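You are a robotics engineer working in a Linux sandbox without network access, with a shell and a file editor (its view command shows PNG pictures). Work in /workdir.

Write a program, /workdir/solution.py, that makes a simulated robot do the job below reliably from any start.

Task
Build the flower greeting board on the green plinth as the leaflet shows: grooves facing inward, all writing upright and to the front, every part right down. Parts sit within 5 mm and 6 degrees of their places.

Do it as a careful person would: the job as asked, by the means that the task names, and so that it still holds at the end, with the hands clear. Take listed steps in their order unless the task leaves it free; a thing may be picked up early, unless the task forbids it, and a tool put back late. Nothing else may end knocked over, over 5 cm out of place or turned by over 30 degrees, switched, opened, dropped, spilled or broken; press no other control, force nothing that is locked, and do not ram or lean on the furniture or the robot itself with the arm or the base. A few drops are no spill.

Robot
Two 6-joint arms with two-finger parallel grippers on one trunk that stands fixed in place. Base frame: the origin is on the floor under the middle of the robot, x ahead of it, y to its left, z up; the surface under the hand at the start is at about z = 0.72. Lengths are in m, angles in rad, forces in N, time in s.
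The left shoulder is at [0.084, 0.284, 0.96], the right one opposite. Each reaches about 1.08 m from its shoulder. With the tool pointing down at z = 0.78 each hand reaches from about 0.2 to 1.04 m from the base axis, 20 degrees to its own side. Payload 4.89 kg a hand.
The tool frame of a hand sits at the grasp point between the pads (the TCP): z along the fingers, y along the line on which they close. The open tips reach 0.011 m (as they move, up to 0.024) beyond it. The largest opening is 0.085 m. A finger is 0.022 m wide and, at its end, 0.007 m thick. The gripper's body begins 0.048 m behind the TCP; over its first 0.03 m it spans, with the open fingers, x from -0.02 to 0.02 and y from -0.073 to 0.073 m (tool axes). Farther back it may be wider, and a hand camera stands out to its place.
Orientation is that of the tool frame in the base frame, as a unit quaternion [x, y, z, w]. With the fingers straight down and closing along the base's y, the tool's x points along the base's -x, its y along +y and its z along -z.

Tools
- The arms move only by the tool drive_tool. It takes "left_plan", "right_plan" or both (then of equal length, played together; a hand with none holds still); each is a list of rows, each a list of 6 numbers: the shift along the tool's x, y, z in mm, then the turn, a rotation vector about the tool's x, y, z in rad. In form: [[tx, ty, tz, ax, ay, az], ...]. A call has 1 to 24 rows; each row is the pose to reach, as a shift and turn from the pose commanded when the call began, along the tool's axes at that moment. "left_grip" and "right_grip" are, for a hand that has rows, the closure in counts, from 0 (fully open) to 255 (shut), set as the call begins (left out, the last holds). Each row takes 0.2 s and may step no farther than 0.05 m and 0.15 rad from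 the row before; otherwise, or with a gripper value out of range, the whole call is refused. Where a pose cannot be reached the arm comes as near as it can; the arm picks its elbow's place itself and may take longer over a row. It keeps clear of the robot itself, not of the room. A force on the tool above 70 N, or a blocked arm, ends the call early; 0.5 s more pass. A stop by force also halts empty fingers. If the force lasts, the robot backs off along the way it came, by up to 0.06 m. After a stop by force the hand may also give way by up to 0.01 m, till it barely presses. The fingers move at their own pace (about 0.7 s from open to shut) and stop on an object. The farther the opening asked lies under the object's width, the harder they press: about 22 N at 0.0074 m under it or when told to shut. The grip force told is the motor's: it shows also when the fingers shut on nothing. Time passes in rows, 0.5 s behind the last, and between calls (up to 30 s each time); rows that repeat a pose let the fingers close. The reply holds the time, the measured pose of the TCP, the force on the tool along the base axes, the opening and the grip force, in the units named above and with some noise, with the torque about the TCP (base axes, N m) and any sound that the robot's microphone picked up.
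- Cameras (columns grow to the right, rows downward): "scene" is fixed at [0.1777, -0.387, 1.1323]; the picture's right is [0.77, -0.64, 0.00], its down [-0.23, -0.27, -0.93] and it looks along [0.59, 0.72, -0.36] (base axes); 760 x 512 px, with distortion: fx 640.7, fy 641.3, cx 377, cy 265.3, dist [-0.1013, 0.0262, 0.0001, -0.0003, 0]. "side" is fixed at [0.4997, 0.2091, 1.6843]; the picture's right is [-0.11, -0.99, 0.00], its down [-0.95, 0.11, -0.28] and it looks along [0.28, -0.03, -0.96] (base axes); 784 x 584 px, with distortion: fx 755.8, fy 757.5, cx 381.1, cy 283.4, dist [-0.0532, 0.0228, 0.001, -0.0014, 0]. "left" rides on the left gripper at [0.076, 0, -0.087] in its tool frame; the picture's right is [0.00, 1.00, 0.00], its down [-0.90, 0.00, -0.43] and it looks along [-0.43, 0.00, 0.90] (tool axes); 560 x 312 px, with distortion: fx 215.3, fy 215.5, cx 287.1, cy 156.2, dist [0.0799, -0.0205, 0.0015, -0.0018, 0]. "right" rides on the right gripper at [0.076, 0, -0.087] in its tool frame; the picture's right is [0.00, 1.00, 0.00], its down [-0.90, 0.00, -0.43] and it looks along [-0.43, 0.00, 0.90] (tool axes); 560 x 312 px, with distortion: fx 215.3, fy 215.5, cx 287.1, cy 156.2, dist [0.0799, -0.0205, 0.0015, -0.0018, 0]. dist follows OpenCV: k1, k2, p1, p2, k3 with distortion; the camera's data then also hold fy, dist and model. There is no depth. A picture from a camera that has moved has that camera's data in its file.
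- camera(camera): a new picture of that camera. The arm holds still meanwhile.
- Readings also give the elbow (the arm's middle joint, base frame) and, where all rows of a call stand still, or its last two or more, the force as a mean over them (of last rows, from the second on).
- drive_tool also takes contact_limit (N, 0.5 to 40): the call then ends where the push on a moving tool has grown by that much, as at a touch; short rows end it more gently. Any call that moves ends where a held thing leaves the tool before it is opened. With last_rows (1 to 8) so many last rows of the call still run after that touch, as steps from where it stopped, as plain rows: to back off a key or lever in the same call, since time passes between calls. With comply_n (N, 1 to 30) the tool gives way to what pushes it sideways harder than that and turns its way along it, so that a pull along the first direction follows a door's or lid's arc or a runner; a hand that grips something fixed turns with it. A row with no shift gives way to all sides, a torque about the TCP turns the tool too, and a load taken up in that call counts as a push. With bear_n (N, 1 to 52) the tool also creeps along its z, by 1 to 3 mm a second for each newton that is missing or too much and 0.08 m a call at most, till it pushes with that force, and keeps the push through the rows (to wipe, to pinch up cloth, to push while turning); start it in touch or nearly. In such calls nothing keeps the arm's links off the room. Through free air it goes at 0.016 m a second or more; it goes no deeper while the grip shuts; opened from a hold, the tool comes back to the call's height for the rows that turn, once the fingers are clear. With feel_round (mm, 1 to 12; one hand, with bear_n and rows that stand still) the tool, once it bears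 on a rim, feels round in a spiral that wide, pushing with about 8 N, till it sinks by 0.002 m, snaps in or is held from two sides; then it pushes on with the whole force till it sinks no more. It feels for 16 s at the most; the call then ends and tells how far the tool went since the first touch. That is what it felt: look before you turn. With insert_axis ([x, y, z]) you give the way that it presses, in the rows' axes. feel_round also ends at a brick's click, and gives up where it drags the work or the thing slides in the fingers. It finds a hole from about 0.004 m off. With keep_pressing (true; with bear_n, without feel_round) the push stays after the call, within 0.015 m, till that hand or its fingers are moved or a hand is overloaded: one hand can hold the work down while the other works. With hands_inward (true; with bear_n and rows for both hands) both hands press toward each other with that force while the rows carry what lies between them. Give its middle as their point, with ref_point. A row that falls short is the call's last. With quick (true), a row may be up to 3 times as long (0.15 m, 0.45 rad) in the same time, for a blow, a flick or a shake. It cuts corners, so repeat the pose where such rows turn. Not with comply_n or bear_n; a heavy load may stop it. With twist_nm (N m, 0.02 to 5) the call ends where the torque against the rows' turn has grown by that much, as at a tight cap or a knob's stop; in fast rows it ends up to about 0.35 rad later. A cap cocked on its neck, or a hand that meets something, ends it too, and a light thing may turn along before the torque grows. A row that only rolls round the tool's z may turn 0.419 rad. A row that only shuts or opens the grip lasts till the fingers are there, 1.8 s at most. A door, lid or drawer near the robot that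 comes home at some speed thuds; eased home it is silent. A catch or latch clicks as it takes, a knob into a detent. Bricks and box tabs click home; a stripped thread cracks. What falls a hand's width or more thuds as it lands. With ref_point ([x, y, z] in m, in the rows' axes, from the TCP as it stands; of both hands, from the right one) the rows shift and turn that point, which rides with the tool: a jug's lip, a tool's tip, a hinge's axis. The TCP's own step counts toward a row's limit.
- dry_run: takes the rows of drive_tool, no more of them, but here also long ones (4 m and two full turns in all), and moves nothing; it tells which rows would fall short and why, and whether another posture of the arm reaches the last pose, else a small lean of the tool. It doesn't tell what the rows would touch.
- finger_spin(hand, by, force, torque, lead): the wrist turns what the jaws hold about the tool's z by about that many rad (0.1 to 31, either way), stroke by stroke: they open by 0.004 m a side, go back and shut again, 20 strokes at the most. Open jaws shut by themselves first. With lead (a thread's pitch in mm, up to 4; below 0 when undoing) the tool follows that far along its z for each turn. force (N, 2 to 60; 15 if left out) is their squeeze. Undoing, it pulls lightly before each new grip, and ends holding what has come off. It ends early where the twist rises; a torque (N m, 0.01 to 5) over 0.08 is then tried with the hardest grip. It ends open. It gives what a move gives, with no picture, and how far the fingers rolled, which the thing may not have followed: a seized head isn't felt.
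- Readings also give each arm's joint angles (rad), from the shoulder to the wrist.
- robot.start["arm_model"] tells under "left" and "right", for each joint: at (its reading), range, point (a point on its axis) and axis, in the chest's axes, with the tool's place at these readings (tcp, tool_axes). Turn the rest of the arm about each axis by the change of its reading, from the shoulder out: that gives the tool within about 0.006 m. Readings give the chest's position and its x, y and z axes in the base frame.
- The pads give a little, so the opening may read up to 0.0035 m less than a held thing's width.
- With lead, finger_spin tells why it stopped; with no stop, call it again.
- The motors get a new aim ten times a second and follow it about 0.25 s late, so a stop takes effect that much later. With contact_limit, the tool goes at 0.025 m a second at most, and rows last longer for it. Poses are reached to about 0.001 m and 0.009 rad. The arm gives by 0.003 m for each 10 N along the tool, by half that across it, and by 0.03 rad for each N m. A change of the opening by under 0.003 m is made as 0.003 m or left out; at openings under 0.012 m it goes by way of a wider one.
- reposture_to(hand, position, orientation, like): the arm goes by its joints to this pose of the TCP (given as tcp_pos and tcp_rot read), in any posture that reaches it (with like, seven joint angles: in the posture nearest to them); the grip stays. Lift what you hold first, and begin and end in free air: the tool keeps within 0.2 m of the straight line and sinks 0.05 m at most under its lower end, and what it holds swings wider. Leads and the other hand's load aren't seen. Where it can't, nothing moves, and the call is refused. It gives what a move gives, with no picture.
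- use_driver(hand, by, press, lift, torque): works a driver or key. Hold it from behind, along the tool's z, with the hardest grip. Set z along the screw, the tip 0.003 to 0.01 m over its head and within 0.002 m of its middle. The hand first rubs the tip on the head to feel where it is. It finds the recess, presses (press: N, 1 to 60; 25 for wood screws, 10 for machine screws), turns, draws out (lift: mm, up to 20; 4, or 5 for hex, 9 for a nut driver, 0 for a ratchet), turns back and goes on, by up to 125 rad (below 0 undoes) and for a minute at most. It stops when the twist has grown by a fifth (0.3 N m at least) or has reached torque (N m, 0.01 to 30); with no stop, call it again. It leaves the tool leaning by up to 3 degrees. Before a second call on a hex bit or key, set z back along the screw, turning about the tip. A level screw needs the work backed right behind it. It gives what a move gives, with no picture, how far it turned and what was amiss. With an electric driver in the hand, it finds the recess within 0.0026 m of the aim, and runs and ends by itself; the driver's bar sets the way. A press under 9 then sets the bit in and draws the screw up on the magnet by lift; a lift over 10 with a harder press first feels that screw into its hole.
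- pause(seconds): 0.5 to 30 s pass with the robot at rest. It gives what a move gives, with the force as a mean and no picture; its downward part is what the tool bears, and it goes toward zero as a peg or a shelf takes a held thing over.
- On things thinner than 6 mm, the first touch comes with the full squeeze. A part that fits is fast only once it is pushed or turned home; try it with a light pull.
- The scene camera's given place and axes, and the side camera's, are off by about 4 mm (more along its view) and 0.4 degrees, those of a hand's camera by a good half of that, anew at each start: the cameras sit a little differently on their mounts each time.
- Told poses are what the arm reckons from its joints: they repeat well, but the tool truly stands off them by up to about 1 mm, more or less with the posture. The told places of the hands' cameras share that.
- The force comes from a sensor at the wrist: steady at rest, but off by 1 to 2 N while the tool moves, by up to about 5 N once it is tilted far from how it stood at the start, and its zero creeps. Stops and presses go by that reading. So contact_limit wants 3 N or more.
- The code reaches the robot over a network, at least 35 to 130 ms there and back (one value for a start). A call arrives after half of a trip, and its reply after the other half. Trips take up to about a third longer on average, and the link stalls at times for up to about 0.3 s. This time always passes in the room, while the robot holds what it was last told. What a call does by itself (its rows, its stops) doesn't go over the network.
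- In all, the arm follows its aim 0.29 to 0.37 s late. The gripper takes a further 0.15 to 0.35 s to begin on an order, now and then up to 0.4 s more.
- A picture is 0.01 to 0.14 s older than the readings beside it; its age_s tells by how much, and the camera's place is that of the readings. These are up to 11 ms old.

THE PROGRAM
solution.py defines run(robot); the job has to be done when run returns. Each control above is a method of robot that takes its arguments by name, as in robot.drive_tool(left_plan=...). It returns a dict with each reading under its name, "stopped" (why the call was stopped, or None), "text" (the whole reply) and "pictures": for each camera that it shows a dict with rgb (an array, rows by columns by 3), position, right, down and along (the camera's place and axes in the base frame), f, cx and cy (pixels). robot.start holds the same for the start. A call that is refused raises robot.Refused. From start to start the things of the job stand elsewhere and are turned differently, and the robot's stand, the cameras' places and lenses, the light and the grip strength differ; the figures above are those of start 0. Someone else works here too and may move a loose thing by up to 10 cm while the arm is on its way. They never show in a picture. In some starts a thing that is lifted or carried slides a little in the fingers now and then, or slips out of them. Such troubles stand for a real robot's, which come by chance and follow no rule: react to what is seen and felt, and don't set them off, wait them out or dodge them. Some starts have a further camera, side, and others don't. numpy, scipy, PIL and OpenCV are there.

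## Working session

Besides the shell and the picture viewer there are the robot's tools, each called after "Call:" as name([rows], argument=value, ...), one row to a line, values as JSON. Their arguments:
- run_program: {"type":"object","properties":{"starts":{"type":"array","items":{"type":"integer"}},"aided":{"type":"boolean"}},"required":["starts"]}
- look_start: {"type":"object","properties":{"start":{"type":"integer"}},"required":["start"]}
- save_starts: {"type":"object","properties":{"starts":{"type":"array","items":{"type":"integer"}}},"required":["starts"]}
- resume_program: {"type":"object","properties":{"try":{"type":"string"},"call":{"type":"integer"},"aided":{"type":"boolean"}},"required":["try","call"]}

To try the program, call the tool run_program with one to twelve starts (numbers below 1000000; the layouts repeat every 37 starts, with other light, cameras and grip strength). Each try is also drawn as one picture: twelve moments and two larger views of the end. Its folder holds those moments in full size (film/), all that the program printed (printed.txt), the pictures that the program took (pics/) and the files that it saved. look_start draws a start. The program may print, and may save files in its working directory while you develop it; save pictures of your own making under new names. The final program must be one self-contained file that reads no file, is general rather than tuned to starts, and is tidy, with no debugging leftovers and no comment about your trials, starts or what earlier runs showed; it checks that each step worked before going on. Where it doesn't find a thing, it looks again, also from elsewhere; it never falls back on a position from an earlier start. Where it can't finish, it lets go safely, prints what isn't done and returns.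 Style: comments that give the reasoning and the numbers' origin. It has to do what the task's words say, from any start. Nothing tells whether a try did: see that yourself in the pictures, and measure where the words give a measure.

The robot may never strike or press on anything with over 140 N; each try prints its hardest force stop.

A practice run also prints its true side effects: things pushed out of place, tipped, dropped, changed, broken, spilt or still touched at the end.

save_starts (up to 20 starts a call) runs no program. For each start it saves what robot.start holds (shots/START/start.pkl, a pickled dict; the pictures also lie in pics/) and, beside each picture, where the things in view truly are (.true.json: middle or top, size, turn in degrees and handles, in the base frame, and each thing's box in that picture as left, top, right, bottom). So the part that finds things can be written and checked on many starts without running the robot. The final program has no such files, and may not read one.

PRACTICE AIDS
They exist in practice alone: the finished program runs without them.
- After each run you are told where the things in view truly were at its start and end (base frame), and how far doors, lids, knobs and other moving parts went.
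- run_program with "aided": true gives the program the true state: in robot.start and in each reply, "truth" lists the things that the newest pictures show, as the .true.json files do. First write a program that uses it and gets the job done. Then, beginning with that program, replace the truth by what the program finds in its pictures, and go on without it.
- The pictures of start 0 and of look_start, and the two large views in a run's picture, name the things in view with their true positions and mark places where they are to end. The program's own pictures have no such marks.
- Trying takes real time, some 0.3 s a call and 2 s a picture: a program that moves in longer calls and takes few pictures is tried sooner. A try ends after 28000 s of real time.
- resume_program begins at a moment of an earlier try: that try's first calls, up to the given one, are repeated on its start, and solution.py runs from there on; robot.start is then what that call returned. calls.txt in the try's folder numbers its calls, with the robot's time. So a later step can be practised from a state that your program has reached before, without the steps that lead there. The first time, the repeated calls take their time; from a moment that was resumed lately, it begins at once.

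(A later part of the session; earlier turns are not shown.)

View /workdir/v.png

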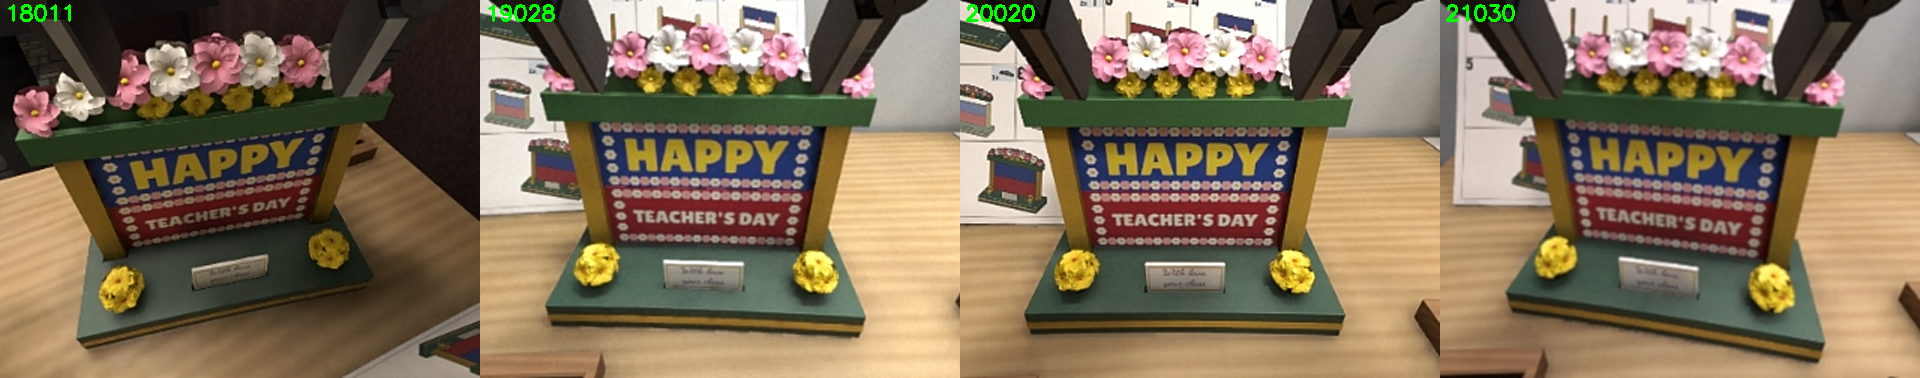

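Call:
run_program(starts=[22016,23021,24037,25038])

```text
start 22016: the program ran to its end; ended at 813 s after 414 calls; force stops 0; side effects: none; picture: runs/051_start22016/film.png
truly, at the start (base frame, m): green plinth middle [0.833, 0.124, 0.734], turned -92.0 degrees; red lettered panel middle [0.668, 0.355, 0.759], turned -90.0 degrees; blue lettered panel middle [0.732, 0.355, 0.759], turned -90.0 degrees; gold grooved post middle [0.785, -0.065, 0.812], turned -180.0 degrees; yellow posy middle [0.856, -0.063, 0.748], turned -177.0 degrees; gold grooved post middle [0.785, -0.145, 0.812], turned -180.0 degrees; yellow posy middle [0.963, -0.087, 0.748], turned 89.0 degrees; pink flower crown middle [0.697, 0.096, 0.751], turned -105.0 degrees; white name card middle [0.67, -0.105, 0.745], turned -90.0 degrees; narrow pink petal cup middle [0.745, -0.242, 0.749], turned -90.0 degrees; sleeve with two leaves middle [0.745, -0.325, 0.747], turned -90.0 degrees; stem with a brass nut middle [0.827, -0.242, 0.772], turned -90.0 degrees; wide red petal cup middle [0.827, -0.33, 0.747], turned -90.0 degrees; pale green calyx middle [0.745, -0.412, 0.738], turned -90.0 degrees; cream light bud middle [0.827, -0.41, 0.752], turned -90.0 degrees; white battery with a red end middle [0.67, -0.495, 0.733], turned -90.0 degrees
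truly, at the end (base frame, m): green plinth middle [0.833, 0.124, 0.734], turned -92.0 degrees; red lettered panel middle [0.853, 0.124, 0.781], turned -92.0 degrees; blue lettered panel middle [0.853, 0.123, 0.847], turned -92.0 degrees; gold grooved post middle [0.856, 0.223, 0.812], turned -92.0 degrees; yellow posy middle [0.808, 0.213, 0.756], turned 139.0 degrees; gold grooved post middle [0.85, 0.023, 0.812], turned 88.0 degrees; yellow posy middle [0.802, 0.037, 0.756], turned 108.0 degrees; pink flower crown middle [0.853, 0.123, 0.914], turned 88.0 degrees; white name card middle [0.803, 0.125, 0.758], turned -92.0 degrees; narrow pink petal cup middle [0.745, -0.242, 0.749], turned -90.0 degrees; sleeve with two leaves middle [0.745, -0.325, 0.747], turned -90.0 degrees
The board is built.

start 23021: the program ran to its end; ended at 923 s after 468 calls; force stops 0; side effects: none; picture: runs/051_start23021/film.png
truly, at the start (base frame, m): green plinth middle [0.81, 0.137, 0.734], turned -95.0 degrees; red lettered panel middle [0.618, 0.355, 0.759], turned -90.0 degrees; blue lettered panel middle [0.682, 0.355, 0.759], turned -90.0 degrees; gold grooved post middle [0.735, -0.065, 0.812], turned -180.0 degrees; yellow posy middle [0.621, -0.206, 0.748], turned -45.0 degrees; gold grooved post middle [0.735, -0.145, 0.812], turned -180.0 degrees; yellow posy middle [0.845, -0.042, 0.748], turned -35.0 degrees; pink flower crown middle [0.622, 0.118, 0.751], turned -88.0 degrees; white name card middle [0.62, -0.105, 0.745], turned -90.0 degrees; sleeve with two leaves middle [0.695, -0.325, 0.747], turned -90.0 degrees; narrow pink petal cup middle [0.695, -0.242, 0.749], turned -90.0 degrees; wide red petal cup middle [0.777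, -0.33, 0.747], turned -90.0 degrees; stem with a brass nut middle [0.777, -0.242, 0.772], turned -90.0 degrees; cream light bud middle [0.777, -0.41, 0.752], turned -90.0 degrees; pale green calyx middle [0.695, -0.412, 0.738], turned -90.0 degrees; white battery with a red end middle [0.62, -0.495, 0.733], turned -90.0 degrees
truly, at the end (base frame, m): green plinth middle [0.81, 0.137, 0.734], turned -95.0 degrees; red lettered panel middle [0.83, 0.137, 0.781], turned -95.0 degrees; blue lettered panel middle [0.83, 0.137, 0.847], turned -95.0 degrees; gold grooved post middle [0.838, 0.236, 0.812], turned -95.0 degrees; yellow posy middle [0.789, 0.227, 0.756], turned -91.0 degrees; gold grooved post middle [0.822, 0.036, 0.812], turned 85.0 degrees; yellow posy middle [0.775, 0.052, 0.756], turned 58.0 degrees; pink flower crown middle [0.829, 0.136, 0.914], turned -95.0 degrees; white name card middle [0.78, 0.14, 0.758], turned -95.0 degrees; narrow pink petal cup middle [0.695, -0.242, 0.749], turned -90.0 degrees; sleeve with two leaves middle [0.695, -0.325, 0.747], turned -90.0 degrees; stem with a brass nut middle [0.777, -0.242, 0.772], turned -90.0 degrees
the post slipped out of the right hand; trying again
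The board is built.

start 24037: the program ran to its end; ended at 1211 s after 580 calls; force stops 0; side effects: none; picture: runs/051_start24037/film.png
truly, at the start (base frame, m): green plinth middle [0.751, 0.162, 0.734], turned -83.0 degrees; red lettered panel middle [0.618, 0.405, 0.759], turned -90.0 degrees; blue lettered panel middle [0.682, 0.405, 0.759], turned -90.0 degrees; gold grooved post middle [0.735, -0.015, 0.812], turned -180.0 degrees; yellow posy middle [0.831, -0.12, 0.748], turned -93.0 degrees; gold grooved post middle [0.735, -0.095, 0.812], turned -180.0 degrees; yellow posy middle [0.613, -0.149, 0.748], turned -2.0 degrees; pink flower crown middle [0.603, 0.148, 0.751], turned -94.0 degrees; white name card middle [0.62, -0.055, 0.745], turned -90.0 degrees; narrow pink petal cup middle [0.695, -0.192, 0.749], turned -90.0 degrees; sleeve with two leaves middle [0.695, -0.275, 0.747], turned -90.0 degrees; stem with a brass nut middle [0.777, -0.192, 0.772], turned -90.0 degrees; pale green calyx middle [0.695, -0.362, 0.738], turned -90.0 degrees; wide red petal cup middle [0.777, -0.28, 0.747], turned -90.0 degrees; cream light bud middle [0.777, -0.36, 0.752], turned -90.0 degrees; white battery with a red end middle [0.62, -0.445, 0.733], turned -90.0 degrees
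truly, at the end (base frame, m): green plinth middle [0.751, 0.162, 0.734], turned -83.0 degrees; red lettered panel middle [0.771, 0.165, 0.781], turned -83.0 degrees; blue lettered panel middle [0.771, 0.165, 0.847], turned -83.0 degrees; gold grooved post middle [0.758, 0.264, 0.812], turned -83.0 degrees; yellow posy middle [0.735, 0.072, 0.756], turned 23.0 degrees; gold grooved post middle [0.784, 0.066, 0.812], turned 97.0 degrees; yellow posy middle [0.711, 0.246, 0.756], turned 50.0 degrees; pink flower crown middle [0.771, 0.165, 0.914], turned -83.0 degrees; white name card middle [0.723, 0.159, 0.758], turned -83.0 degrees; narrow pink petal cup middle [0.695, -0.192, 0.749], turned -90.0 degrees
no hold suits the red panel; trying again
the blue panel cannot be made out in the fingers; trying again
The board is built.

start 25038: the program ran to its end; ended at 806 s after 419 calls; force stops 0; side effects: none; picture: runs/051_start25038/film.png
truly, at the start (base frame, m): green plinth middle [0.789, 0.167, 0.734], turned -95.0 degrees; red lettered panel middle [0.618, 0.355, 0.759], turned -90.0 degrees; blue lettered panel middle [0.682, 0.355, 0.759], turned -90.0 degrees; gold grooved post middle [0.735, -0.065, 0.812], turned -180.0 degrees; yellow posy middle [0.675, -0.026, 0.748], turned 57.0 degrees; gold grooved post middle [0.735, -0.145, 0.812], turned -180.0 degrees; yellow posy middle [0.672, 0.168, 0.748], turned 121.0 degrees; pink flower crown middle [0.59, 0.123, 0.751], turned -80.0 degrees; white name card middle [0.62, -0.105, 0.745], turned -90.0 degrees; narrow pink petal cup middle [0.695, -0.242, 0.749], turned -90.0 degrees; sleeve with two leaves middle [0.695, -0.325, 0.747], turned -90.0 degrees; stem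 with a brass nut middle [0.777, -0.242, 0.772], turned -90.0 degrees; wide red petal cup middle [0.777, -0.33, 0.747], turned -90.0 degrees; pale green calyx middle [0.695, -0.412, 0.738], turned -90.0 degrees; cream light bud middle [0.777, -0.41, 0.752], turned -90.0 degrees; white battery with a red end middle [0.62, -0.495, 0.733], turned -90.0 degrees
truly, at the end (base frame, m): green plinth middle [0.789, 0.167, 0.734], turned -95.0 degrees; red lettered panel middle [0.809, 0.166, 0.781], turned -95.0 degrees; blue lettered panel middle [0.809, 0.166, 0.847], turned -95.0 degrees; gold grooved post middle [0.818, 0.265, 0.812], turned -95.0 degrees; yellow posy middle [0.769, 0.257, 0.756], turned 132.0 degrees; gold grooved post middle [0.8, 0.065, 0.812], turned 85.0 degrees; yellow posy middle [0.753, 0.082, 0.756], turned 157.0 degrees; pink flower crown middle [0.809, 0.165, 0.914], turned -95.0 degrees; white name card middle [0.758, 0.17, 0.758], turned -95.0 degrees; narrow pink petal cup middle [0.695, -0.242, 0.749], turned -90.0 degrees; sleeve with two leaves middle [0.695, -0.325, 0.747], turned -90.0 degrees; stem with a brass nut middle [0.777, -0.242, 0.772], turned -90.0 degrees
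The board is built.
```

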